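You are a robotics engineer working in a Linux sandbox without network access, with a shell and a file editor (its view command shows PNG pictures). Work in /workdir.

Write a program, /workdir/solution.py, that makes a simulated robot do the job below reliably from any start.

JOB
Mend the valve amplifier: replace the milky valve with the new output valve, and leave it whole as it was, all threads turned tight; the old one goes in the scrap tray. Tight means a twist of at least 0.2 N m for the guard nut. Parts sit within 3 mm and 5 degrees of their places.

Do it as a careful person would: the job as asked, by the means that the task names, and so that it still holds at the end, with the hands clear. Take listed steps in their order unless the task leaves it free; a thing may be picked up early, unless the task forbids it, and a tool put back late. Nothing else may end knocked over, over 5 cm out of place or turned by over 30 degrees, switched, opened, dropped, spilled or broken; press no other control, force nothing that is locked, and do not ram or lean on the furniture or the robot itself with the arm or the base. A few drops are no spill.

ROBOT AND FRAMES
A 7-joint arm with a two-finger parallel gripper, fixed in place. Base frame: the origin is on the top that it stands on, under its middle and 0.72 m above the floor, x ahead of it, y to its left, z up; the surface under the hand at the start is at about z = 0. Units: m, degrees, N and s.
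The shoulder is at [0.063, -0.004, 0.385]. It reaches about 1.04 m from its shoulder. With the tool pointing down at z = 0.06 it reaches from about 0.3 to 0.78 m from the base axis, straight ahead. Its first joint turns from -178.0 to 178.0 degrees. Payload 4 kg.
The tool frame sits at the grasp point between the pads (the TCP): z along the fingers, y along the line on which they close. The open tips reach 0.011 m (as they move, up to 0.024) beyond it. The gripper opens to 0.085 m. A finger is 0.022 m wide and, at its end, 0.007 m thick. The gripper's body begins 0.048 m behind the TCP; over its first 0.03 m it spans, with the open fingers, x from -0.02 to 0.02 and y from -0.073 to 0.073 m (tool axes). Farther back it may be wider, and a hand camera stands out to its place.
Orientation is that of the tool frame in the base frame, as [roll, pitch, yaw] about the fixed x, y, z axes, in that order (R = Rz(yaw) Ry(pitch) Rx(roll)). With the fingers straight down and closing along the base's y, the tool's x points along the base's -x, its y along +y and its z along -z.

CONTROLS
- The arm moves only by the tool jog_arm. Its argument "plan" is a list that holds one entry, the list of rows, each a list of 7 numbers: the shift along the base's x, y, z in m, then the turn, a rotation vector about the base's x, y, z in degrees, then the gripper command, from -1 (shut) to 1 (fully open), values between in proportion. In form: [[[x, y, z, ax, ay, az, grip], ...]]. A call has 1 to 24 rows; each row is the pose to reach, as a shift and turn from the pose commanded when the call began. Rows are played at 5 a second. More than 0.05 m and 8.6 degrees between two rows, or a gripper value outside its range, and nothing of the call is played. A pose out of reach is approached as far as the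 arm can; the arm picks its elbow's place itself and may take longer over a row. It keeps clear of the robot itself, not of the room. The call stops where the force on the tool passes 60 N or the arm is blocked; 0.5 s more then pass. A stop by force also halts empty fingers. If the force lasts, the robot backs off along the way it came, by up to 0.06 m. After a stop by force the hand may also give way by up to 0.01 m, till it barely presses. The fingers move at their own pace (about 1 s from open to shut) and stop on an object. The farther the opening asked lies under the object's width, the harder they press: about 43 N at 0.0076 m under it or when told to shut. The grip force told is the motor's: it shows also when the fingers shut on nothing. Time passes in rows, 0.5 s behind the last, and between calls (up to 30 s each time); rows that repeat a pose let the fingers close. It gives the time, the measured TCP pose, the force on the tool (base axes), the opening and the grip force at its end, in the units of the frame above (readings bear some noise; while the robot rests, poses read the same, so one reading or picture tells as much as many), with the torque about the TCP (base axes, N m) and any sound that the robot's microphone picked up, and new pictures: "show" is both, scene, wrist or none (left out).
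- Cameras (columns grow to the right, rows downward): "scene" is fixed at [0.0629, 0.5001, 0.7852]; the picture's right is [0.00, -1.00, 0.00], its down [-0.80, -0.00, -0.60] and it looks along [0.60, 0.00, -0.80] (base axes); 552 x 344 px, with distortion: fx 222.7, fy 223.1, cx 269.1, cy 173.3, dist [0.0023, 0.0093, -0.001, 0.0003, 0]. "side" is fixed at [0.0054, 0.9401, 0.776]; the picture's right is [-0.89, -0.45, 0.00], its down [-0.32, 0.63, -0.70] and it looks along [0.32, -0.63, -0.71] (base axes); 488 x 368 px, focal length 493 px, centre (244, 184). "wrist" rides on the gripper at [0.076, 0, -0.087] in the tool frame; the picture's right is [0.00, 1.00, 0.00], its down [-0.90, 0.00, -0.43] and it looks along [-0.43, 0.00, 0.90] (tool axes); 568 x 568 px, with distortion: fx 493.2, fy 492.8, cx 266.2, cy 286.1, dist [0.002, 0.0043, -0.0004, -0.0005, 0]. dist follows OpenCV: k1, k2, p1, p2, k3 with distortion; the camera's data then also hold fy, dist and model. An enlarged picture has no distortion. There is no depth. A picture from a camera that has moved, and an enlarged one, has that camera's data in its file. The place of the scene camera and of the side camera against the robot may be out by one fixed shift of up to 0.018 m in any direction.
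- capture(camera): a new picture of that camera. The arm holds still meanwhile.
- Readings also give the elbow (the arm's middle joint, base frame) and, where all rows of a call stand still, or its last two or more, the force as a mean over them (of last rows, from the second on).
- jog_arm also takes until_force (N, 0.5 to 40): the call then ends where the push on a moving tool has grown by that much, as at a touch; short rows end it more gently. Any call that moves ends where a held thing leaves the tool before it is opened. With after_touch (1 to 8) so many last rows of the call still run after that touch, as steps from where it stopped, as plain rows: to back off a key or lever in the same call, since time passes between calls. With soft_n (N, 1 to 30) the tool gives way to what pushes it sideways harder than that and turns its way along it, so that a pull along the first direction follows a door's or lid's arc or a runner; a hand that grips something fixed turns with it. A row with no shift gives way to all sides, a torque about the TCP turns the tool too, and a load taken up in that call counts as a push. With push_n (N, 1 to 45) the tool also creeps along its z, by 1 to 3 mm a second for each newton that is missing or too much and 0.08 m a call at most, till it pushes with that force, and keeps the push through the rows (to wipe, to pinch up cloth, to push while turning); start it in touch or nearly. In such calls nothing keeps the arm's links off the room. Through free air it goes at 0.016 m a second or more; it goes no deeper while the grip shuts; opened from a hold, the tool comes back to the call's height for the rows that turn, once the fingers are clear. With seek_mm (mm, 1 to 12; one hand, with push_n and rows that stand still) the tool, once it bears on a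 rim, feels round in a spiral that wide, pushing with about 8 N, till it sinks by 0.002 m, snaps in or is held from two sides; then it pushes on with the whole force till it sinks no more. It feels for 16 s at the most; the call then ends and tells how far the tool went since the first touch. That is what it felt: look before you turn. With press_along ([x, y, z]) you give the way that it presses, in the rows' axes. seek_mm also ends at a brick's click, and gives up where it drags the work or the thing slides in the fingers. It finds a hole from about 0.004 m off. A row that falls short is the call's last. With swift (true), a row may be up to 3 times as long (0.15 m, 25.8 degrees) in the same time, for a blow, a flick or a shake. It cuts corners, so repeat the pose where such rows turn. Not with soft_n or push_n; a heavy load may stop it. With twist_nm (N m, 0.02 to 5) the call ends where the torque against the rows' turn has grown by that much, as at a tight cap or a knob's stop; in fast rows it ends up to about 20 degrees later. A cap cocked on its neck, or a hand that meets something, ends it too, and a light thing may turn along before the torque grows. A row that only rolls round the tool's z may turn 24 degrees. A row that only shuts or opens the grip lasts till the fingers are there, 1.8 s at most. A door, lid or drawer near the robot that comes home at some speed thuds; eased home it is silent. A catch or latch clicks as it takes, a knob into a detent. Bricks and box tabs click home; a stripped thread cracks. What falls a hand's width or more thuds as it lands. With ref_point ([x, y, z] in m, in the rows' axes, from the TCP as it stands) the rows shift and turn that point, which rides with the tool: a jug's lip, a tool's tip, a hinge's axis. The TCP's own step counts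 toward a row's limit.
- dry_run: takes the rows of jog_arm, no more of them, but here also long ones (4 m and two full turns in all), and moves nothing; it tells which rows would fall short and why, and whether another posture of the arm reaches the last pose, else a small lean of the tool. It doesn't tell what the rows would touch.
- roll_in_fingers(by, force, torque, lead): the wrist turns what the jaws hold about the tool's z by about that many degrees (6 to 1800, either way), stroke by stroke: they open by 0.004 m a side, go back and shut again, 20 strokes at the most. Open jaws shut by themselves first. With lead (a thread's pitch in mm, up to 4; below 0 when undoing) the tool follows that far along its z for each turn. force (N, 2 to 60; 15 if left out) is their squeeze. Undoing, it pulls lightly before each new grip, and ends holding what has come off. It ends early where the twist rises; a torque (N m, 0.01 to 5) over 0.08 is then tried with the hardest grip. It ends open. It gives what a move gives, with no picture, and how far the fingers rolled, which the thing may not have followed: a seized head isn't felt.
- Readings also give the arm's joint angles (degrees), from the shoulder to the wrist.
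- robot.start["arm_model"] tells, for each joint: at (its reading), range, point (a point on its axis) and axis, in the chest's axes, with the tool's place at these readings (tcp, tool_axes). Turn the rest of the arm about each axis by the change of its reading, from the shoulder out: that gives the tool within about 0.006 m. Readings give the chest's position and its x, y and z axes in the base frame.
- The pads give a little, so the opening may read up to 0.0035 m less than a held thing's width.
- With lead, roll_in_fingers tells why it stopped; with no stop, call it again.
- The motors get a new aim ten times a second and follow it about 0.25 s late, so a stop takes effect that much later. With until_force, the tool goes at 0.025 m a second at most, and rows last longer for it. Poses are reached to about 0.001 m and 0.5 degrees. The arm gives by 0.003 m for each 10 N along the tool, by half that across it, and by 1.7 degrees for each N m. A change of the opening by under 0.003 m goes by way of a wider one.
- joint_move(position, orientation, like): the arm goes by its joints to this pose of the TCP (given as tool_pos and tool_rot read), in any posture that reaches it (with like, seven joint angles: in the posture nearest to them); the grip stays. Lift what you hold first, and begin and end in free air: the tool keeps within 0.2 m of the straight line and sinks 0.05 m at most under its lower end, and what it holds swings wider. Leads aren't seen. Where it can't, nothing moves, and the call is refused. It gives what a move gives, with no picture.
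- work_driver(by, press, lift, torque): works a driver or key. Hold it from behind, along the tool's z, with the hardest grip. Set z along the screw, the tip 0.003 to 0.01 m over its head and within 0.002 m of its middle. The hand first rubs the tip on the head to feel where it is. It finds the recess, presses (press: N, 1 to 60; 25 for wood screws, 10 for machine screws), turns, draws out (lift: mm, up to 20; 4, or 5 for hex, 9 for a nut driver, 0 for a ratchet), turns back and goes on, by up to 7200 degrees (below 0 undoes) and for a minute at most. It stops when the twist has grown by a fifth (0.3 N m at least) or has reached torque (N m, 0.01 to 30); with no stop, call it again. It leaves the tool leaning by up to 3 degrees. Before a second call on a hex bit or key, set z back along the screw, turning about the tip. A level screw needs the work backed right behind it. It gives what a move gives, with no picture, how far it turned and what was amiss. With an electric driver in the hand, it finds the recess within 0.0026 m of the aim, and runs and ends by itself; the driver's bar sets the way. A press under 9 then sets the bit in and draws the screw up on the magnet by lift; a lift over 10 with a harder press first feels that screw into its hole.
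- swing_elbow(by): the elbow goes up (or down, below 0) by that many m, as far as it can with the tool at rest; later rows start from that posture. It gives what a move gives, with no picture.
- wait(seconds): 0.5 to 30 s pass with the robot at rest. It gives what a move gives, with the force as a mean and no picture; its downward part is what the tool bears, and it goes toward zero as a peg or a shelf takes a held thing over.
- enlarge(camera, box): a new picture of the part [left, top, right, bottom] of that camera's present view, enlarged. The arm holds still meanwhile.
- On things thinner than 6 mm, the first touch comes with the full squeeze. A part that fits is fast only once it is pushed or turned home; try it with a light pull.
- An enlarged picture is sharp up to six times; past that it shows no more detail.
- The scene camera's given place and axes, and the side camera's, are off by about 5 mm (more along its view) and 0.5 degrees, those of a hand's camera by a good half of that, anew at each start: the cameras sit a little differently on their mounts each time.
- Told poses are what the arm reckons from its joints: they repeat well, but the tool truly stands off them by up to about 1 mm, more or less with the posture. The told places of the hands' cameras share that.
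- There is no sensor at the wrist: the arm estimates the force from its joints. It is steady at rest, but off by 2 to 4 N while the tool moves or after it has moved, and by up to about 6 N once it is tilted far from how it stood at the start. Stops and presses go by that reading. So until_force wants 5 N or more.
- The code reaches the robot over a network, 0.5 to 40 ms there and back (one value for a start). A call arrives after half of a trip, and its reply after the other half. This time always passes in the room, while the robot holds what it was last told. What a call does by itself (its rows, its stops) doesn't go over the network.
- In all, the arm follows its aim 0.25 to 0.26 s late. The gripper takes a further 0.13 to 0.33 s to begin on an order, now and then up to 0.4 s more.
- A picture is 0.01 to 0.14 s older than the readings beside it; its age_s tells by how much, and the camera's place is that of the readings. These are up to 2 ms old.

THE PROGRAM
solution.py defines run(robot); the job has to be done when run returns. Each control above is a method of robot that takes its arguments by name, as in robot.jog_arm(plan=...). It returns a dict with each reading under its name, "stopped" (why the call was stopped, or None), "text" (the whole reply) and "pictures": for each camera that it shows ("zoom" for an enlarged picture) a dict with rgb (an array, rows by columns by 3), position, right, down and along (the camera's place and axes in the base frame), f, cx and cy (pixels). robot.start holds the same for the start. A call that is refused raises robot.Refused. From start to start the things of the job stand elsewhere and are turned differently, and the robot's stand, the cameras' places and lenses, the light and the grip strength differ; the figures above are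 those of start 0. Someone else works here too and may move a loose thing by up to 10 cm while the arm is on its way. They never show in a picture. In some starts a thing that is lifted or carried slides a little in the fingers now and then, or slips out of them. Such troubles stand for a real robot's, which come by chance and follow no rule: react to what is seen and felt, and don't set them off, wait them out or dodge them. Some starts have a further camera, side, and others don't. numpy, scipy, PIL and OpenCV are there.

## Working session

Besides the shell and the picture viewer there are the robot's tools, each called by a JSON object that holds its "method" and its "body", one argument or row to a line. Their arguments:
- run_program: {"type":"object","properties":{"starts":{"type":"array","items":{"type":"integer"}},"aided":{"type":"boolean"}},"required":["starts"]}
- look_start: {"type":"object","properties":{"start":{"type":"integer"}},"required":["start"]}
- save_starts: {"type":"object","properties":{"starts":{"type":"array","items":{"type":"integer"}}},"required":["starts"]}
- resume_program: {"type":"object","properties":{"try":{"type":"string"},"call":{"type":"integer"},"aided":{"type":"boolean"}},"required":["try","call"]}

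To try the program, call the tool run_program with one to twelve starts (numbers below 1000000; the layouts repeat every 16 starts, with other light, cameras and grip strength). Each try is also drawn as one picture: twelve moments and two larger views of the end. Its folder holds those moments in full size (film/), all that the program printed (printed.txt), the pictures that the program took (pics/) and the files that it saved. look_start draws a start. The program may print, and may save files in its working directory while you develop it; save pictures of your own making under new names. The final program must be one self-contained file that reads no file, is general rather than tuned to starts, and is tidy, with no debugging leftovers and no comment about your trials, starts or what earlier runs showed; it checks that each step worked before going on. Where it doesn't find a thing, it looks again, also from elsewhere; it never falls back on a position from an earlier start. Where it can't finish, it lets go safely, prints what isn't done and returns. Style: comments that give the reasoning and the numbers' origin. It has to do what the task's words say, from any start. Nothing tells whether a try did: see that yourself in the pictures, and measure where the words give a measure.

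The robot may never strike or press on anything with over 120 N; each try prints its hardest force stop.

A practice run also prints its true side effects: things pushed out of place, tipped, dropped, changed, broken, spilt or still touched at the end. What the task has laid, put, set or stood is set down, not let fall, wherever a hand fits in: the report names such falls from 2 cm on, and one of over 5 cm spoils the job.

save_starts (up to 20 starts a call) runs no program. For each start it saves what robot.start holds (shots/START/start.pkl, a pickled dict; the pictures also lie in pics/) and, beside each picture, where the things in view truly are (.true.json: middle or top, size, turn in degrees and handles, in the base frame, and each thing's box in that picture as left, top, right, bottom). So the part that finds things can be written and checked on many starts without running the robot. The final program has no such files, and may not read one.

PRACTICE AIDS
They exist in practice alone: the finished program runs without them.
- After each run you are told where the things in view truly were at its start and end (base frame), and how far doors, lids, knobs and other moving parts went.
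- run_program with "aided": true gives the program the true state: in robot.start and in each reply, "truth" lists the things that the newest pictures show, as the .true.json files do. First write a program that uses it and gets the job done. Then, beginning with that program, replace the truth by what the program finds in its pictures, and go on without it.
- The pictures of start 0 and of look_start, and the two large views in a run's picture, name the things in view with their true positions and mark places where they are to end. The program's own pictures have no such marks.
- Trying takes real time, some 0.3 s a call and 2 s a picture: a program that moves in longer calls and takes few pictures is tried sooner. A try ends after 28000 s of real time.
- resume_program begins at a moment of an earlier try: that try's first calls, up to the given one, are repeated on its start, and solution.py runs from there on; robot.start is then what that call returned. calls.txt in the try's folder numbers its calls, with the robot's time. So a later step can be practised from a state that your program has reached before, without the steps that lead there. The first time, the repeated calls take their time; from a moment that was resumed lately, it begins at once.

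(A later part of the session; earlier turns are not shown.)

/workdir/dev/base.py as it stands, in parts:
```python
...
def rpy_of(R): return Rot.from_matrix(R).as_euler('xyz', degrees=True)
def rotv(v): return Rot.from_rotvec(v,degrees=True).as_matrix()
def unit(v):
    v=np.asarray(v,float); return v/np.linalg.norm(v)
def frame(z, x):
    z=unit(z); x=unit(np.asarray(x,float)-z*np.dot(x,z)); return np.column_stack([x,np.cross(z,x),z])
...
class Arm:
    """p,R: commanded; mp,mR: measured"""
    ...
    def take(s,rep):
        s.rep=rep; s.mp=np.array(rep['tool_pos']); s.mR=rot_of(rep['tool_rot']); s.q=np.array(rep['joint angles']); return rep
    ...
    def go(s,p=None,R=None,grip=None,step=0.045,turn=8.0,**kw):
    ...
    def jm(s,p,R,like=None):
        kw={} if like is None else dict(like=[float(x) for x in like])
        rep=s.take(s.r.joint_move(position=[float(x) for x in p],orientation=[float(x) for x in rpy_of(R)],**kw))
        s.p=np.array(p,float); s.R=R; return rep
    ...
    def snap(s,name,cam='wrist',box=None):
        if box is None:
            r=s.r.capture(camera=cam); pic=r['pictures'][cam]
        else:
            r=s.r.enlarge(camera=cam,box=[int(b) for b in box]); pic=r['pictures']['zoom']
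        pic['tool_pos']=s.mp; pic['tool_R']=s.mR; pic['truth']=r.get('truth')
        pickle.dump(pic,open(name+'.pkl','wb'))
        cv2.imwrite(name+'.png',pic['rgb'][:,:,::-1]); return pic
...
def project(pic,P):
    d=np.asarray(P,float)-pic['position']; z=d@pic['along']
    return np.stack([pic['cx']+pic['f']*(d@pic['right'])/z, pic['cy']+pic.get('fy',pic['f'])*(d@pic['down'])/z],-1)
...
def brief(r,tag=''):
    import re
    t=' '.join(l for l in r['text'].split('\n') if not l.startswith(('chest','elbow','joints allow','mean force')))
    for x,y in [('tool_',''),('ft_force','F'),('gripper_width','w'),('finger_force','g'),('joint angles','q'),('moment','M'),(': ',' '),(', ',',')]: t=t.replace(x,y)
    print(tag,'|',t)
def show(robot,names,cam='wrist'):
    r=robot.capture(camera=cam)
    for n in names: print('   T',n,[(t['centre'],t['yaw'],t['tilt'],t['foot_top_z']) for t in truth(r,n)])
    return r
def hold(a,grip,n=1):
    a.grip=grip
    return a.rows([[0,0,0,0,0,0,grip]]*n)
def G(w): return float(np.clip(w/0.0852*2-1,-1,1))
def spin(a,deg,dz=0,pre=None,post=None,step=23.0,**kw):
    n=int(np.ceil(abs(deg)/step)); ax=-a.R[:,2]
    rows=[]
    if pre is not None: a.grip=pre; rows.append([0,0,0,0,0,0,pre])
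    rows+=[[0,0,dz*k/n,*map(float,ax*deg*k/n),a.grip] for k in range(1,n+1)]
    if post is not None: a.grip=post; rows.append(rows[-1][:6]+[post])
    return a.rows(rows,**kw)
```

```bash
cd /workdir; cut -c1-230 runs/011_start0/printed.txt
```

```text
   T valve guard [([0.288, 0.39, 0.197], -90.0, 0, [0.189, 0.205])]
   T valve guard [([0.289, 0.394, 0.176], -90.0, 0, [0.168, 0.184])]
STOP stopped in row 5: the force on the tool changed by as much as was asked; the commanded pose now lies on the row's line, as far along as the tool got
guard [0, 0.003] | time 259.1 pos [0.2894,0.3933,0.1842] rot [-179.9,-0.2,-90.3] F [-1.2,-2.1,-0.4] M [0.2,-0.22,0.15] w 0.05 g 42.4 q [24.7,52.3,-60.2,100.8,52.5,60.2,164.9] stopped in row 5 the force on the tool changed by as mu
   T valve guard [([0.289, 0.394, 0.17], -90.0, 0, [0.162, 0.177])]
   T valve guard [([0.29, 0.392, 0.175], -90.0, 0, [0.168, 0.183])]
STOP stopped in row 5: the force on the tool changed by as much as was asked; the commanded pose now lies on the row's line, as far along as the tool got
guard [0, 0.002] | time 261.4 pos [0.2905,0.3915,0.1839] rot [-179.9,-0.2,-89.8] F [-0.6,1.5,-0.1] M [-0.2,-0.09,0.07] w 0.05 g 43.0 q [24.4,52.2,-60.3,101.1,52.7,60.1,165.4] stopped in row 5 the force on the tool changed by as mu
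   T valve guard [([0.29, 0.392, 0.17], -90.0, 0, [0.162, 0.177])]
   T valve guard [([0.289, 0.392, 0.176], -90.0, 0, [0.167, 0.184])]
STOP stopped in row 4: the force on the tool changed by as much as was asked; the commanded pose now lies on the row's line, as far along as the tool got
guard [0, 0.001] | time 263.6 pos [0.2899,0.3913,0.1839] rot [-179.9,0.0,-90.3] F [-1.2,-0.5,-0.1] M [-0.12,-0.12,0.11] w 0.05 g 42.0 q [24.3,52.1,-60.3,101.3,52.6,59.7,164.9] stopped in row 4 the force on the tool changed by as m
   T valve guard [([0.29, 0.392, 0.17], -90.0, 0, [0.162, 0.177])]
   T valve guard [([0.292, 0.391, 0.175], -90.0, 0, [0.168, 0.183])]
STOP stopped in row 8: the force on the tool changed by as much as was asked; the commanded pose now lies on the row's line, as far along as the tool got
guard [0.002, 0] | time 266.6 pos [0.2915,0.3894,0.173] rot [179.9,0.1,-90.1] F [-1.6,-1.2,0.7] M [0.25,-0.15,0.22] w 0.05 g 42.7 q [24.2,53.0,-59.5,102.0,53.7,58.5,164.7] stopped in row 8 the force on the tool changed by as much 
   T valve guard [([0.291, 0.39, 0.159], -90.0, 0, [0.151, 0.166])]
   T valve guard [([0.289, 0.391, 0.175], -89.0, 0, [0.168, 0.183])]
STOP stopped in row 4: the force on the tool changed by as much as was asked; the commanded pose now lies on the row's line, as far along as the tool got
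guard [0, 0] | time 268.8 pos [0.2906,0.39,0.1835] rot [179.9,0.1,-89.6] F [-1.4,-1.6,-0.5] M [-0.04,-0.1,0.13] w 0.05 g 42.2 q [23.8,52.2,-60.5,101.5,52.7,59.6,165.8] stopped in row 4 the force on the tool changed by as much as w
   T valve guard [([0.29, 0.391, 0.169], -89.0, 0, [0.161, 0.177])]
   T valve guard [([0.29, 0.389, 0.159], -90.0, 0, [0.151, 0.166])]
nut | time 277.4 pos [0.1503,0.3295,0.0258] rot [-180.0,-0.1,179.9] F [0.8,-0.3,0.4] M [-0.04,0.15,0.11] w 0.0256 g 43.1 q [70.3,51.4,-5.6,126.1,58.2,5.1,48.0]
jm | time 282.2 pos [0.2896,0.2854,0.2101] rot [179.9,-0.1,-164.9] F [-1.2,-1.5,-0.1] M [0.13,-0.23,0.13] w 0.0256 g 42.7 q [24.5,29.4,-36.0,116.9,25.5,41.5,118.6]
   T guard nut [([0.149, 0.451, 0.007], 67.0, 0, [0.0, 0.013]), ([0.289, 0.289, 0.185], 160.0, 0, [0.178, 0.191])]
STOP stopped in row 5: the force on the tool changed by as much as was asked; the commanded pose now lies on the row's line, as far along as the tool got
nut [0, 0.003] | time 284.6 pos [0.2894,0.2886,0.1997] rot [179.9,-0.1,-164.9] F [-1.3,-0.2,0.9] M [-0.01,-0.23,0.19] w 0.0256 g 42.8 q [25.8,30.8,-35.0,117.1,26.9,40.0,117.2] stopped in row 5 the force on the tool changed by as m
   T guard nut [([0.149, 0.451, 0.007], 67.0, 0, [0.0, 0.013]), ([0.289, 0.289, 0.18], 160.0, 0, [0.174, 0.187])]
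   T guard nut [([0.149, 0.451, 0.007], 67.0, 0, [0.0, 0.013]), ([0.29, 0.287, 0.185], 160.0, 0, [0.178, 0.191])]
STOP stopped in row 5: the force on the tool changed by as much as was asked; the commanded pose now lies on the row's line, as far along as the tool got
nut [0, 0.002] | time 287.0 pos [0.2899,0.2872,0.1998] rot [179.9,-0.1,-164.9] F [-0.5,-0.7,1.1] M [0.04,-0.08,0.16] w 0.0256 g 42.9 q [25.5,30.8,-35.1,117.3,27.0,39.9,117.2] stopped in row 5 the force on the tool changed by as mu
   T guard nut [([0.149, 0.451, 0.007], 67.0, 0, [0.0, 0.013]), ([0.289, 0.287, 0.18], 160.0, 0, [0.174, 0.187])]
   T guard nut [([0.149, 0.451, 0.007], 67.0, 0, [0.0, 0.013]), ([0.29, 0.285, 0.184], 159.0, 1, [0.178, 0.191])]
STOP stopped in row 5: the force on the tool changed by as much as was asked; the commanded pose now lies on the row's line, as far along as the tool got
nut [0, 0.001] | time 289.4 pos [0.2902,0.2849,0.1975] rot [180.0,0.3,-165.4] F [0.2,-1.3,0.3] M [-0.02,0.05,0.06] w 0.0252 g 42.7 q [25.9,30.6,-34.5,117.9,27.6,39.1,116.2] stopped in row 5 the force on the tool changed by as much
   T guard nut [([0.149, 0.451, 0.007], 67.0, 0, [0.0, 0.013]), ([0.29, 0.285, 0.178], 161.0, 0, [0.172, 0.185])]
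   T guard nut [([0.149, 0.451, 0.007], 67.0, 0, [0.0, 0.013]), ([0.29, 0.285, 0.184], 161.0, 0, [0.178, 0.191])]
STOP stopped in row 5: the force on the tool changed by as much as was asked; the commanded pose now lies on the row's line, as far along as the tool got
nut [0, 0] | time 292.5 pos [0.2908,0.2847,0.1975] rot [-180.0,-0.2,-165.0] F [-0.5,-1.4,0.2] M [0.0,-0.05,0.01] w 0.0252 g 42.6 q [25.3,31.0,-35.0,117.5,27.3,39.7,117.0] stopped in row 5 the force on the tool changed by as much a
   T guard nut [([0.149, 0.451, 0.007], 67.0, 0, [0.0, 0.013]), ([0.29, 0.285, 0.178], 161.0, 0, [0.172, 0.185])]
STOP stopped in row 5: the torque grew by the amount asked; the commanded pose is now the measured one
turn | time 294.4 pos [0.2909,0.2847,0.1974] rot [-179.7,-0.3,162.0] F [-0.9,0.1,0.1] M [-0.09,-0.16,0.17] w 0.0252 g 43.2 q [31.1,29.1,-26.5,117.5,20.3,38.1,91.1] stopped in row 5 the torque grew by the amount asked; the commande
   T guard nut [([0.149, 0.451, 0.007], 67.0, 0, [0.0, 0.013]), ([0.29, 0.285, 0.178], 129.0, 0, [0.172, 0.185])]
tight | time 295.2 pos [0.2909,0.2847,0.1974] rot [-179.7,-0.3,159.3] F [-0.8,0.6,0.9] M [-0.05,-0.13,0.22] w 0.0252 g 42.9 q [31.7,29.0,-25.8,117.5,19.7,38.0,88.9]
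tight | time 296.0 pos [0.2909,0.2847,0.1974] rot [-179.7,-0.2,156.3] F [-0.7,-0.6,1.9] M [-0.12,-0.15,0.19] w 0.0252 g 42.9 q [32.2,28.8,-25.0,117.5,19.1,37.9,86.5]
tight | time 296.7 pos [0.2909,0.2846,0.1974] rot [-179.7,-0.2,153.3] F [-0.8,0.1,1.2] M [-0.03,-0.13,0.06] w 0.0252 g 42.8 q [32.8,28.7,-24.2,117.6,18.4,37.7,84.2]
tight | time 297.4 pos [0.2909,0.2846,0.1974] rot [-179.7,-0.2,150.4] F [-0.7,0.8,0.9] M [-0.18,-0.09,0.09] w 0.0252 g 42.8 q [33.3,28.5,-23.4,117.6,17.8,37.6,81.9]
tight | time 298.2 pos [0.2909,0.2846,0.1973] rot [-179.6,-0.2,147.3] F [-1.1,0.5,-0.1] M [-0.23,-0.15,0.15] w 0.0252 g 43.1 q [33.9,28.4,-22.6,117.6,17.1,37.5,79.5]
tight | time 298.9 pos [0.2909,0.2846,0.1973] rot [-179.6,-0.2,144.4] F [-0.5,-0.5,-1.1] M [-0.07,-0.09,0.15] w 0.0252 g 43.0 q [34.4,28.3,-21.8,117.6,16.5,37.4,77.2]
tight | time 299.7 pos [0.2909,0.2846,0.1973] rot [-179.6,-0.2,141.3] F [-0.5,-1.1,-0.5] M [0.06,-0.17,0.07] w 0.0252 g 42.8 q [35.0,28.1,-21.0,117.6,15.8,37.3,74.8]
tight | time 300.4 pos [0.2909,0.2846,0.1973] rot [-179.6,-0.2,138.1] F [-1.1,-0.3,-0.2] M [0.01,-0.06,0.21] w 0.0252 g 42.8 q [35.6,28.0,-20.2,117.7,15.1,37.2,72.3]
```

```bash
cd /workdir; head -3 runs/011_start0/calls.txt; tail -3 runs/011_start0/calls.txt; cat > dev/e9.py <<'E'
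def run(robot):
    a=Arm(robot); a.grip=-1
    Rs=frame(-Z,a.R[:,0]); a.p=np.array([0.2903,0.285,0.1972])
    a.p=a.mp.copy(); a.go([0.2903,0.285,0.1972],Rs)
    brief(spin(a,60,pre=G(0.036),step=12.01),'back')
    tot=57
    for i in range(7):
        r=spin(a,-276,dz=-0.00077,pre=-1,step=12.01); tot+=276; brief(r,f'turn {tot}')
        show(robot,['guard nut'])
        if r['stopped']: break
        brief(spin(a,276,pre=G(0.036),step=12.01),'back')
    hold(a,-1)
    for i in range(60):
        r=spin(a,-5); tot+=5; 
        r=a.take(robot.wait(seconds=0.5))
        print(tot,r['tool_rot'][2],round(rpy_of(a.R)[2],1),r['moment'],r['ft_force'],r.get('heard'))
        if i%4==0: show(robot,['guard nut'])
        if r['moment'][2]>0.5 and i>0:
            hi=globals().get('hi',0)+1; globals()['hi']=hi
            if hi>8: break
    show(robot,['guard nut','valve amplifier'])
    for i in range(14):
        r=spin(a,3); tot-=3; 
        print(tot,r['tool_rot'][2],round(rpy_of(a.R)[2],1),r['moment'],r['ft_force'],r.get('heard'))
    show(robot,['guard nut','valve amplifier'])
    r=a.take(robot.roll_in_fingers(by=360,force=20,torque=0.4,lead=1.0)); brief(r,'roll')
    show(robot,['guard nut','valve amplifier'])
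E
cat dev/base.py dev/e9.py > solution.py
```

```text
1 1.7 s jog_arm
2 6.2 s jog_arm
3 6.9 s jog_arm
158 298.9 s jog_arm
159 299.7 s jog_arm
160 300.4 s jog_arm
```

{"method": "resume_program", "body": {
  "try": "runs/011_start0",
  "call": 160,
  "aided": true
}}

```text
start 0: the program ran to its end; ended at 524 s after 177 calls; force stops 0; side effects: none; picture: runs/012_start0/film.png
truly, at the start (base frame, m): valve guard middle [0.29, 0.39, 0.158], turned -90.0 degrees; rectifier valve middle [0.29, 0.446, 0.111], turned -90.0 degrees; new output valve middle [0.381, 0.635, 0.025], turned 28.0 degrees; red driver valve middle [0.29, 0.334, 0.111], turned -90.0 degrees; guard nut middle [0.29, 0.495, 0.172], turned -90.0 degrees; guard nut middle [0.29, 0.285, 0.172], turned -90.0 degrees; milky valve middle [0.29, 0.39, 0.111], turned -90.0 degrees; scrap tray inside top [0.315, 0.168, 0.013], turned -90.0 degrees; boom microphone middle [0.58, 0.08, 0.287], turned 90.0 degrees; valve amplifier middle [0.319, 0.39, 0.092], turned -90.0 degrees; amplifier leaflet middle [0.599, 0.465, 0.133], turned -82.0 degrees; red work board middle [0.315, 0.39, 0.013], turned -90.0 degrees; scrap tray middle [0.315, 0.168, 0.023], turned -90.0 degrees
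truly, at the end (base frame, m): valve guard middle [0.29, 0.389, 0.158], turned -90.0 degrees; rectifier valve middle [0.29, 0.446, 0.111], turned -90.0 degrees; new output valve middle [0.353, 0.619, 0.025], turned -145.0 degrees; red driver valve middle [0.29, 0.334, 0.111], turned -90.0 degrees; guard nut middle [0.149, 0.451, 0.007], turned 67.0 degrees; guard nut middle [0.29, 0.285, 0.172], turned 109.0 degrees; milky valve middle [0.29, 0.39, 0.111], turned -91.0 degrees; scrap tray inside top [0.315, 0.168, 0.013], turned -90.0 degrees; valve amplifier middle [0.319, 0.39, 0.092], turned -90.0 degrees; scrap tray middle [0.315, 0.168, 0.023], turned -90.0 degrees; red work board middle [0.315, 0.39, 0.013], turned -90.0 degrees; amplifier leaflet middle [0.599, 0.465, 0.133], turned -82.0 degrees; boom microphone middle [0.58, 0.08, 0.287], turned 90.0 degrees

2244 -56.0 -56.9 [0.26, -0.51, 0.34] [-1.4, -1.0, -7.7] None
2249 -61.2 -61.9 [0.19, -0.26, 0.39] [-1.9, -1.0, -4.9] None
2254 -66.2 -66.9 [0.21, 0.09, 0.22] [0.8, -0.3, -7.1] None
   T guard nut [([0.149, 0.451, 0.007], 67.0, 0, [0.0, 0.013]), ([0.29, 0.285, 0.172], 111.0, 0, [0.166, 0.179])]
2259 -71.3 -71.9 [-0.05, 0.01, 0.26] [-0.2, 1.1, -6.0] None
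2264 -76.7 -76.9 [0.0, -0.07, 0.16] [0.6, -1.0, -7.0] None
2269 -81.6 -81.9 [-0.1, -0.09, 0.15] [-1.8, -0.5, -5.1] None
2274 -87.2 -86.9 [-0.03, -0.06, 0.01] [-0.5, -0.7, -5.5] None
   T guard nut [([0.149, 0.451, 0.007], 67.0, 0, [0.0, 0.013]), ([0.29, 0.285, 0.172], 111.0, 0, [0.166, 0.179])]
2279 -91.4 -91.9 [0.1, -0.24, 0.29] [-0.1, 0.3, -8.6] None
2284 -96.1 -96.9 [0.18, -0.12, 0.52] [-0.6, -0.3, -4.4] None
2289 -101.3 -101.9 [-0.09, -0.34, 0.69] [-1.0, 0.1, -5.5] None
   T guard nut [([0.149, 0.451, 0.007], 67.0, 0, [0.0, 0.013]), ([0.29, 0.285, 0.172], 110.0, 0, [0.166, 0.179])]
   T valve amplifier [([0.319, 0.39, 0.092], -90.0, 0, [0.009, 0.174])]
2286 -98.7 -98.9 [-0.13, -0.27, 0.16] [-1.0, 0.2, -7.3] None
2283 -95.6 -95.9 [-0.16, -0.14, 0.2] [-0.6, 0.3, -7.1] None
2280 -93.2 -92.9 [-0.09, -0.19, 0.03] [-1.1, -1.3, -2.4] None
2277 -90.7 -89.9 [0.06, -0.13, -0.37] [-1.0, -0.2, -4.3] None
2274 -87.8 -86.9 [0.0, -0.31, -0.47] [-1.2, -0.7, -5.0] None
2271 -84.6 -83.9 [0.34, -0.37, -0.42] [-1.8, -1.2, -5.3] None
2268 -81.4 -80.9 [0.04, -0.45, -0.43] [-3.0, -0.2, -1.9] None
2265 -78.3 -77.9 [-0.23, -0.05, -0.41] [-1.9, 1.0, -2.9] None
2262 -75.4 -74.9 [-0.17, 0.04, -0.32] [-0.7, 1.4, -5.4] None
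2259 -72.2 -71.9 [0.11, -0.22, -0.31] [-0.6, 0.6, -6.1] None
2256 -69.2 -68.9 [0.17, -0.14, -0.37] [-0.7, -1.1, -3.0] None
2253 -66.3 -65.9 [0.2, 0.06, -0.3] [1.1, 0.0, -6.2] None
2250 -63.2 -62.9 [0.12, 0.03, -0.22] [-0.4, -0.8, -3.1] None
2247 -60.3 -59.9 [-0.08, 0.05, -0.07] [-0.4, -0.8, -3.1] None
   T guard nut [([0.149, 0.451, 0.007], 67.0, 0, [0.0, 0.013]), ([0.29, 0.285, 0.172], 139.0, 0, [0.166, 0.179])]
   T valve amplifier [([0.319, 0.39, 0.092], -90.0, 0, [0.009, 0.174])]
roll | time 524.1 pos [0.29,0.2848,0.1901] rot [180.0,0.2,-94.4] F [-0.5,-0.4,1.3] M [0.08,-0.06,0.03] w 0.0368 g 0.1 q [81.9,31.5,43.1,120.4,-33.7,40.4,-110.8] fingers rolled 29.0 strokes 2 stopped the twist at the wrist rose to the torque asked for
   T guard nut [([0.149, 0.451, 0.007], 67.0, 0, [0.0, 0.013]), ([0.29, 0.285, 0.172], 109.0, 0, [0.166, 0.179])]
   T valve amplifier [([0.319, 0.39, 0.092], -90.0, 0, [0.009, 0.174])]
```

```bash
cd /workdir; cut -c1-200 runs/012_start0/printed.txt | sed 's/(\[0.149, 0.451, 0.007\], 67.0, 0, \[0.0, 0.013\]),//'
```

```text
back | time 303.3 pos [0.2905,0.2856,0.1973] rot [179.9,0.3,-161.5] F [-2.0,0.2,-0.1] M [-0.03,-0.31,-0.01] w 0.036 g 0.1 q [24.5,31.3,-36.5,117.8,29.3,39.6,118.3]
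turn 333 | time 309.2 pos [0.29,0.285,0.1962] rot [-180.0,0.0,-77.8] F [0.0,-0.9,0.6] M [0.02,-0.03,0.1] w 0.026 g 43.2 q [80.2,30.0,40.3,119.8,-29.9,40.5,-98.0]
   T guard nut [ ([0.29, 0.285, 0.178], -171.0, 0, [0.171, 0.184])]
back | time 315.0 pos [0.2905,0.2853,0.1961] rot [179.9,0.2,-161.5] F [-0.7,-1.2,1.0] M [0.07,-0.26,0.19] w 0.0364 g 0.1 q [24.0,31.7,-37.1,117.8,29.8,39.7,118.0]
turn 609 | time 321.0 pos [0.2901,0.2846,0.1962] rot [179.9,0.1,-77.9] F [-0.9,-4.7,3.5] M [0.25,-0.03,0.02] w 0.0256 g 42.8 q [79.8,29.9,39.9,119.8,-29.9,40.4,-98.0]
   T guard nut [ ([0.29, 0.285, 0.177], -87.0, 0, [0.17, 0.183])]
back | time 327.2 pos [0.2903,0.2855,0.1956] rot [180.0,0.1,-161.6] F [-0.7,-0.7,-0.4] M [0.14,-0.02,0.12] w 0.0364 g 0.1 q [23.8,31.9,-37.6,117.7,30.3,39.9,117.5]
turn 885 | time 333.1 pos [0.2899,0.2848,0.1945] rot [-179.9,-0.1,-78.0] F [0.6,-2.5,1.4] M [0.13,0.06,0.14] w 0.024 g 42.5 q [80.2,30.2,40.2,119.9,-30.1,40.1,-98.2]
   T guard nut [ ([0.29, 0.285, 0.176], -9.0, 0, [0.169, 0.183])]
back | time 339.1 pos [0.2905,0.2854,0.1949] rot [179.9,0.1,-161.4] F [-1.1,-1.2,-0.5] M [0.1,-0.09,0.08] w 0.036 g 0.0 q [23.7,32.1,-37.7,117.8,30.5,39.8,117.4]
turn 1161 | time 345.1 pos [0.2904,0.2843,0.1937] rot [-179.8,0.1,-78.0] F [-0.5,-3.1,0.4] M [-0.04,-0.19,0.0] w 0.024 g 43.0 q [79.7,30.1,39.7,120.1,-30.1,39.6,-98.1]
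   T guard nut [ ([0.29, 0.285, 0.175], 79.0, 0, [0.169, 0.182])]
back | time 350.9 pos [0.2899,0.2851,0.1946] rot [179.9,0.2,-161.6] F [-1.1,-1.2,-0.4] M [0.05,-0.08,0.1] w 0.036 g 0.0 q [23.8,32.0,-37.5,118.0,30.5,39.5,117.1]
turn 1437 | time 357.0 pos [0.2903,0.2846,0.193] rot [-179.8,0.1,-78.3] F [-0.4,-3.8,1.4] M [0.02,-0.18,0.14] w 0.024 g 42.6 q [79.8,30.2,39.9,120.2,-30.4,39.6,-98.0]
   T guard nut [ ([0.29, 0.285, 0.174], 168.0, 0, [0.168, 0.181])]
back | time 362.9 pos [0.29,0.2854,0.1933] rot [179.9,0.2,-161.6] F [-0.7,-1.0,0.2] M [0.18,0.11,0.09] w 0.036 g 0.0 q [23.6,32.3,-37.9,118.0,31.1,39.5,116.7]
turn 1713 | time 368.8 pos [0.2903,0.2848,0.1924] rot [-179.8,0.1,-78.2] F [-0.2,-4.1,0.5] M [0.13,0.04,0.13] w 0.024 g 43.4 q [79.9,30.4,39.9,120.3,-30.6,39.4,-97.8]
   T guard nut [ ([0.29, 0.285, 0.174], -102.0, 0, [0.167, 0.18])]
back | time 374.6 pos [0.2905,0.2855,0.1922] rot [179.9,0.1,-161.5] F [-1.3,-0.6,-0.6] M [0.02,-0.14,0.01] w 0.036 g 0.0 q [23.6,32.5,-37.8,118.0,31.2,39.4,116.7]
turn 1989 | time 381.3 pos [0.2904,0.2848,0.191] rot [-179.9,0.2,-77.5] F [0.2,-0.6,0.1] M [0.08,0.12,0.07] w 0.024 g 42.4 q [79.7,30.5,39.8,120.3,-31.0,39.3,-96.7]
   T guard nut [ ([0.29, 0.285, 0.173], -11.0, 0, [0.166, 0.179])]
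back | time 388.1 pos [0.2899,0.2858,0.1917] rot [179.9,0.2,-161.9] F [-0.9,-0.5,0.3] M [0.05,-0.22,0.17] w 0.036 g 0.0 q [23.9,32.4,-37.5,118.1,31.1,39.3,116.2]
1994 -166.9 -166.9 [0.26, -0.09, -0.01] [-0.4, -4.6, 0.6] None
   T guard nut [ ([0.29, 0.285, 0.173], -11.0, 0, [0.166, 0.179])]
1999 -171.8 -171.9 [0.39, -0.11, 0.09] [-0.8, -4.5, -0.4] None
2004 -176.7 -176.9 [0.06, -0.19, 0.07] [-0.6, -3.3, -0.3] None
2009 178.4 178.1 [0.15, -0.02, 0.05] [0.5, -4.9, 0.2] None
2014 173.5 173.1 [0.07, -0.08, 0.07] [-0.5, 0.0, -1.3] None
   T guard nut [ ([0.29, 0.285, 0.173], -31.0, 0, [0.166, 0.179])]
2019 168.4 168.1 [0.04, -0.08, 0.06] [-0.5, 0.5, -4.4] None
2024 163.1 163.1 [0.07, -0.26, 0.07] [-0.7, -0.9, -2.9] None
2029 158.4 158.1 [-0.05, -0.17, 0.1] [-1.4, 0.5, -3.8] None
2034 153.5 153.1 [-0.06, -0.07, 0.2] [-1.1, 1.2, -4.6] None
   T guard nut [ ([0.29, 0.285, 0.173], -50.0, 0, [0.166, 0.179])]
2039 148.5 148.1 [-0.04, -0.21, 0.08] [-1.4, 1.2, -3.7] None
2044 143.4 143.1 [0.14, -0.08, 0.13] [-0.3, -0.4, -3.2] None
2049 138.6 138.1 [0.03, -0.27, 0.09] [-1.4, 0.0, -4.2] None
2054 133.2 133.1 [0.11, -0.22, 0.05] [-1.8, -0.4, -4.0] None
   T guard nut [ ([0.29, 0.285, 0.173], -71.0, 0, [0.166, 0.179])]
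2059 128.3 128.1 [-0.08, -0.16, 0.08] [-0.7, 0.6, -3.6] None
2064 123.4 123.1 [0.12, 0.0, 0.16] [-0.6, 0.1, -3.4] None
2069 118.1 118.1 [0.09, -0.15, -0.05] [-1.0, -0.2, -3.3] None
2074 113.4 113.1 [-0.03, -0.06, -0.07] [-0.6, 0.6, -3.3] None
   T guard nut [ ([0.29, 0.285, 0.173], -90.0, 0, [0.166, 0.179])]
2079 108.4 108.1 [0.13, -0.05, 0.14] [-0.1, -0.5, -2.6] None
2084 103.5 103.1 [-0.13, -0.17, 0.08] [-0.6, 0.4, -3.4] None
2089 98.4 98.1 [-0.06, -0.23, 0.11] [-1.4, -0.3, -2.3] None
2094 93.4 93.1 [-0.11, -0.1, 0.18] [-0.5, 0.6, -3.1] None
   T guard nut [ ([0.29, 0.285, 0.173], -110.0, 0, [0.166, 0.179])]
2099 88.5 88.1 [-0.06, -0.12, 0.09] [-0.7, 0.0, -2.5] None
2104 83.3 83.1 [0.1, -0.07, 0.19] [-0.7, -0.4, -2.9] None
2109 78.2 78.1 [0.25, -0.02, 0.27] [0.1, -1.1, -4.1] None
2114 73.3 73.1 [0.18, -0.13, 0.03] [-0.4, -0.7, -3.9] None
   T guard nut [ ([0.29, 0.285, 0.173], -130.0, 0, [0.166, 0.179])]
2119 68.2 68.1 [0.01, -0.06, 0.18] [0.0, 0.0, -4.1] None
2124 63.4 63.1 [-0.07, -0.38, 0.12] [-1.0, 0.3, -3.4] None
2129 58.5 58.1 [0.06, -0.23, 0.11] [-1.0, -1.0, -4.8] None
2134 53.2 53.1 [-0.02, -0.29, 0.1] [-2.1, -0.8, -3.9] None
   T guard nut [ ([0.29, 0.285, 0.173], -150.0, 0, [0.166, 0.179])]
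2139 48.3 48.1 [-0.06, -0.26, 0.04] [-2.1, 0.0, -4.8] None
2144 43.4 43.1 [-0.08, -0.23, 0.04] [-1.9, 0.1, -4.7] None
2149 38.4 38.1 [0.09, 0.11, -0.01] [2.5, -0.9, -4.0] None
2154 33.3 33.1 [0.02, -0.16, -0.15] [-1.2, -0.1, -3.8] None
   T guard nut [ ([0.29, 0.285, 0.173], -170.0, 0, [0.166, 0.179])]
2159 28.3 28.1 [0.2, -0.2, 0.16] [-1.1, -1.0, -3.4] None
2164 23.4 23.1 [0.15, -0.24, 0.05] [-1.6, -0.6, -2.7] None
2169 18.3 18.1 [0.04, -0.29, 0.08] [-1.8, -0.9, -3.0] None
2174 13.2 13.1 [-0.01, -0.11, -0.13] [-0.6, -0.1, -2.9] None
   T guard nut [ ([0.29, 0.285, 0.173], 170.0, 0, [0.166, 0.179])]
2179 8.4 8.1 [0.1, 0.09, -0.02] [-0.1, -0.9, -3.8] None
2184 3.5 3.1 [-0.08, -0.2, -0.02] [-0.9, -0.7, -4.4] None
2189 -1.8 -1.9 [0.01, -0.34, 0.04] [-1.2, -3.7, -3.8] None
2194 -6.6 -6.9 [0.1, -0.26, 0.11] [-1.6, -4.2, -4.5] None
   T guard nut [ ([0.29, 0.285, 0.172], 150.0, 0, [0.166, 0.179])]
2199 -11.8 -11.9 [0.33, -0.12, 0.27] [-0.6, -4.0, -5.2] None
2204 -16.5 -16.9 [0.06, -0.02, 0.44] [0.4, -4.3, -3.5] None
2209 -21.3 -21.9 [0.17, 0.12, 0.24] [0.7, -4.0, -4.7] None
2214 -26.4 -26.9 [-0.2, -0.18, 0.33] [-1.4, -3.4, -3.5] None
   T guard nut [ ([0.29, 0.285, 0.172], 132.0, 0, [0.166, 0.179])]
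2219 -31.3 -31.9 [0.43, -0.15, 0.21] [-0.3, -4.8, -3.8] None
2224 -36.0 -36.9 [-0.01, 0.1, 0.49] [-0.2, -0.1, -4.1] None
2229 -41.3 -41.9 [-0.03, -0.27, 0.45] [-1.7, -1.5, -1.5] None
2234 -46.1 -46.9 [0.27, -0.27, 0.38] [0.1, -4.2, -6.2] None
   T guard nut [ ([0.29, 0.285, 0.172], 115.0, 0, [0.166, 0.179])]
2239 -51.1 -51.9 [0.15, -0.36, 0.4] [-1.3, -0.3, -4.6] None
2244 -56.0 -56.9 [0.26, -0.51, 0.34] [-1.4, -1.0, -7.7] None
2249 -61.2 -61.9 [0.19, -0.26, 0.39] [-1.9, -1.0, -4.9] None
2254 -66.2 -66.9 [0.21, 0.09, 0.22] [0.8, -0.3, -7.1] None
   T guard nut [ ([0.29, 0.285, 0.172], 111.0, 0, [0.166, 0.179])]
2259 -71.3 -71.9 [-0.05, 0.01, 0.26] [-0.2, 1.1, -6.0] None
2264 -76.7 -76.9 [0.0, -0.07, 0.16] [0.6, -1.0, -7.0] None
2269 -81.6 -81.9 [-0.1, -0.09, 0.15] [-1.8, -0.5, -5.1] None
2274 -87.2 -86.9 [-0.03, -0.06, 0.01] [-0.5, -0.7, -5.5] None
   T guard nut [ ([0.29, 0.285, 0.172], 111.0, 0, [0.166, 0.179])]
2279 -91.4 -91.9 [0.1, -0.24, 0.29] [-0.1, 0.3, -8.6] None
2284 -96.1 -96.9 [0.18, -0.12, 0.52] [-0.6, -0.3, -4.4] None
2289 -101.3 -101.9 [-0.09, -0.34, 0.69] [-1.0, 0.1, -5.5] None
   T guard nut [ ([0.29, 0.285, 0.172], 110.0, 0, [0.166, 0.179])]
   T valve amplifier [([0.319, 0.39, 0.092], -90.0, 0, [0.009, 0.174])]
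2286 -98.7 -98.9 [-0.13, -0.27, 0.16] [-1.0, 0.2, -7.3] None
2283 -95.6 -95.9 [-0.16, -0.14, 0.2] [-0.6, 0.3, -7.1] None
2280 -93.2 -92.9 [-0.09, -0.19, 0.03] [-1.1, -1.3, -2.4] None
2277 -90.7 -89.9 [0.06, -0.13, -0.37] [-1.0, -0.2, -4.3] None
2274 -87.8 -86.9 [0.0, -0.31, -0.47] [-1.2, -0.7, -5.0] None
2271 -84.6 -83.9 [0.34, -0.37, -0.42] [-1.8, -1.2, -5.3] None
2268 -81.4 -80.9 [0.04, -0.45, -0.43] [-3.0, -0.2, -1.9] None
2265 -78.3 -77.9 [-0.23, -0.05, -0.41] [-1.9, 1.0, -2.9] None
2262 -75.4 -74.9 [-0.17, 0.04, -0.32] [-0.7, 1.4, -5.4] None
2259 -72.2 -71.9 [0.11, -0.22, -0.31] [-0.6, 0.6, -6.1] None
2256 -69.2 -68.9 [0.17, -0.14, -0.37] [-0.7, -1.1, -3.0] None
2253 -66.3 -65.9 [0.2, 0.06, -0.3] [1.1, 0.0, -6.2] None
2250 -63.2 -62.9 [0.12, 0.03, -0.22] [-0.4, -0.8, -3.1] None
2247 -60.3 -59.9 [-0.08, 0.05, -0.07] [-0.4, -0.8, -3.1] None
   T guard nut [ ([0.29, 0.285, 0.172], 139.0, 0, [0.166, 0.179])]
   T valve amplifier [([0.319, 0.39, 0.092], -90.0, 0, [0.009, 0.174])]
roll | time 524.1 pos [0.29,0.2848,0.1901] rot [180.0,0.2,-94.4] F [-0.5,-0.4,1.3] M [0.08,-0.06,0.03] w 0.0368 g 0.1 q [81.9,31.5,43.1,120.4,-33.7,40.4,-110.8] fingers rolled 29.0 strokes 2 stopped t
   T guard nut [ ([0.29, 0.285, 0.172], 109.0, 0, [0.166, 0.179])]
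   T valve amplifier [([0.319, 0.39, 0.092], -90.0, 0, [0.009, 0.174])]
```

```bash
cd /workdir; cat > dev/e10.py <<'E'
def run(robot):
    a=Arm(robot)
    R0=frame(-Z,[-1,0,0])
    if a.q[1]<0:
        for p,like in [([0.4,0.15,0.42],[24,15,0,90,0,75,110])]:
            try:
                brief(a.jm(p,R0,like),'jm')
            except robot.Refused as e:
                print('refused',e)
        for k in range(2):
            try:
                brief(a.take(robot.swing_elbow(by=0.5)),'swing')
            except robot.Refused as e:
                print('refused',e)
        return
    side=robot.start['pictures']['side']
    P=np.array([0.2,0.56,0.33]); al=unit(P-side['position'])
    rt=unit(np.cross(al,Z)); dn=np.cross(al,rt)
    z=-Z; h=unit(al*[1,1,0])
    R=frame(unit(dn+0.0*al),al)
    R=frame(unit(-Z*0.94-h*0.34),al)
    a.go(P,R,grip=1); brief(a.rep)
    q=project(side,P-R[:,2]*0.03)
    for w in (0.085,0.06,0.04,0.03,0.0):
        brief(hold(a,G(w))); a.snap(f'g{int(w*1000)}','side',[q[0]-90,q[1]-68,q[0]+90,q[1]+68]); a.snap(f'w{int(w*1000)}')
    hold(a,G(0.04)); q=project(side,P-R[:,2]*0.1)
    a.snap('full0','side',[q[0]-180,q[1]-136,q[0]+180,q[1]+136])
    R2=R@rotv([0,0,90]); a.go(P,R2); brief(a.rep)
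    a.snap('full1','side',[q[0]-180,q[1]-136,q[0]+180,q[1]+136])
E
cat dev/base.py dev/e10.py > solution.py
```

```text
(no output)
```

{"method": "run_program", "body": {
  "starts": [0,4],
  "aided": true
}}

```text
start 0: the program crashed; ended at 12 s after 18 calls; force stops 0; side effects: none; picture: runs/013_start0/film.png
truly, at the start (base frame, m): valve guard middle [0.29, 0.39, 0.158], turned -90.0 degrees; rectifier valve middle [0.29, 0.446, 0.111], turned -90.0 degrees; new output valve middle [0.381, 0.635, 0.025], turned 28.0 degrees; red driver valve middle [0.29, 0.334, 0.111], turned -90.0 degrees; guard nut middle [0.29, 0.495, 0.172], turned -90.0 degrees; guard nut middle [0.29, 0.285, 0.172], turned -90.0 degrees; milky valve middle [0.29, 0.39, 0.111], turned -90.0 degrees; scrap tray inside top [0.315, 0.168, 0.013], turned -90.0 degrees; boom microphone middle [0.58, 0.08, 0.287], turned 90.0 degrees; valve amplifier middle [0.319, 0.39, 0.092], turned -90.0 degrees; amplifier leaflet middle [0.599, 0.465, 0.133], turned -82.0 degrees; red work board middle [0.315, 0.39, 0.013], turned -90.0 degrees; scrap tray middle [0.315, 0.168, 0.023], turned -90.0 degrees
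truly, at the end (base frame, m): valve guard middle [0.29, 0.39, 0.158], turned -90.0 degrees; rectifier valve middle [0.29, 0.446, 0.111], turned -90.0 degrees; new output valve middle [0.381, 0.635, 0.025], turned 28.0 degrees; red driver valve middle [0.29, 0.334, 0.111], turned -90.0 degrees; guard nut middle [0.29, 0.495, 0.172], turned -90.0 degrees; guard nut middle [0.29, 0.285, 0.172], turned -90.0 degrees; milky valve middle [0.29, 0.39, 0.111], turned -90.0 degrees; scrap tray inside top [0.315, 0.168, 0.013], turned -90.0 degrees; valve amplifier middle [0.319, 0.39, 0.092], turned -90.0 degrees; red work board middle [0.315, 0.39, 0.013], turned -90.0 degrees
 | time 4.0 pos [0.1999,0.5603,0.3296] rot [180.0,20.1,-63.0] F [-0.1,-0.6,0.3] M [0.21,0.1,0.29] w 0.0852 g 0.0 q [35.8,77.5,-113.9,81.6,81.8,95.0,175.1]
 | time 4.7 pos [0.1997,0.5599,0.33] rot [-180.0,20.0,-63.0] F [-0.2,-0.5,0.2] M [0.14,0.13,0.24] w 0.0852 g 0.1 q [35.8,77.3,-113.8,81.7,81.7,95.0,175.1]
 | time 6.2 pos [0.1997,0.5599,0.33] rot [-180.0,20.0,-63.0] F [-0.4,-0.4,0.3] M [0.12,0.1,0.23] w 0.0604 g 0.0 q [35.8,77.3,-113.8,81.7,81.7,95.0,175.1]
 | time 7.6 pos [0.1997,0.5599,0.33] rot [-180.0,20.0,-63.0] F [-0.2,-0.4,0.4] M [0.11,0.15,0.23] w 0.0404 g 0.1 q [35.8,77.3,-113.8,81.7,81.7,95.0,175.1]
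 | time 8.9 pos [0.1997,0.5599,0.3299] rot [-180.0,20.0,-63.0] F [-0.1,-0.4,0.6] M [0.1,0.16,0.23] w 0.0304 g 0.2 q [35.8,77.3,-113.8,81.7,81.7,95.0,175.1]
 | time 10.3 pos [0.1997,0.5599,0.3299] rot [-180.0,20.0,-63.0] F [-0.1,-0.3,0.8] M [0.06,0.15,0.24] w 0.0 g 31.8 q [35.8,77.3,-113.8,81.7,81.7,95.0,175.1]
Traceback (most recent call last):
  File "solution.py", line 109, in run
    a.snap('full0','side',[q[0]-180,q[1]-136,q[0]+180,q[1]+136])
    ~~~~~~^^^^^^^^^^^^^^^^^^^^^^^^^^^^^^^^^^^^^^^^^^^^^^^^^^^^^^
  File "solution.py", line 49, in snap
    r=s.r.enlarge(camera=cam,box=[int(b) for b in box]); pic=r['pictures']['zoom']
Refused: -21 is not a number from 0 to 368

start 4: the program ran to its end; ended at 15 s after 3 calls; force stops 0; side effects: none; picture: runs/013_start4/film.png
truly, at the start (base frame, m): valve guard middle [0.516, 0.106, 0.158], turned -135.0 degrees; rectifier valve middle [0.556, 0.146, 0.111], turned -135.0 degrees; new output valve middle [0.616, 0.303, 0.024], turned -94.0 degrees; red driver valve middle [0.477, 0.066, 0.111], turned -135.0 degrees; guard nut middle [0.59, 0.18, 0.172], turned -135.0 degrees; guard nut middle [0.442, 0.032, 0.172], turned -135.0 degrees; milky valve middle [0.516, 0.106, 0.111], turned -135.0 degrees; scrap tray inside top [0.377, -0.069, 0.013], turned -135.0 degrees; boom microphone middle [0.502, -0.318, 0.287], turned 45.0 degrees; valve amplifier middle [0.537, 0.085, 0.092], turned -135.0 degrees; scrap tray middle [0.377, -0.069, 0.023], turned -135.0 degrees; red work board middle [0.534, 0.088, 0.013], turned -135.0 degrees; amplifier leaflet middle [0.737, -0.103, 0.133], turned -135.0 degrees
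truly, at the end (base frame, m): valve guard middle [0.516, 0.106, 0.158], turned -135.0 degrees; rectifier valve middle [0.556, 0.146, 0.111], turned -135.0 degrees; new output valve middle [0.616, 0.303, 0.024], turned -94.0 degrees; red driver valve middle [0.477, 0.066, 0.111], turned -135.0 degrees; guard nut middle [0.59, 0.18, 0.172], turned -135.0 degrees; guard nut middle [0.442, 0.032, 0.172], turned -135.0 degrees; milky valve middle [0.516, 0.106, 0.111], turned -135.0 degrees; scrap tray inside top [0.377, -0.069, 0.013], turned -135.0 degrees; valve amplifier middle [0.537, 0.085, 0.092], turned -135.0 degrees; red work board middle [0.534, 0.088, 0.013], turned -135.0 degrees
jm | time 14.6 pos [0.3998,0.1499,0.42] rot [179.8,0.2,-179.9] F [-0.2,-0.5,1.9] M [0.34,-0.05,0.16] w 0.0853 g 0.0 q [-5.5,11.5,-35.5,93.4,6.7,77.0,149.2]
refused 0.5 is not a number from -0.4 to 0.4
refused 0.5 is not a number from -0.4 to 0.4
```

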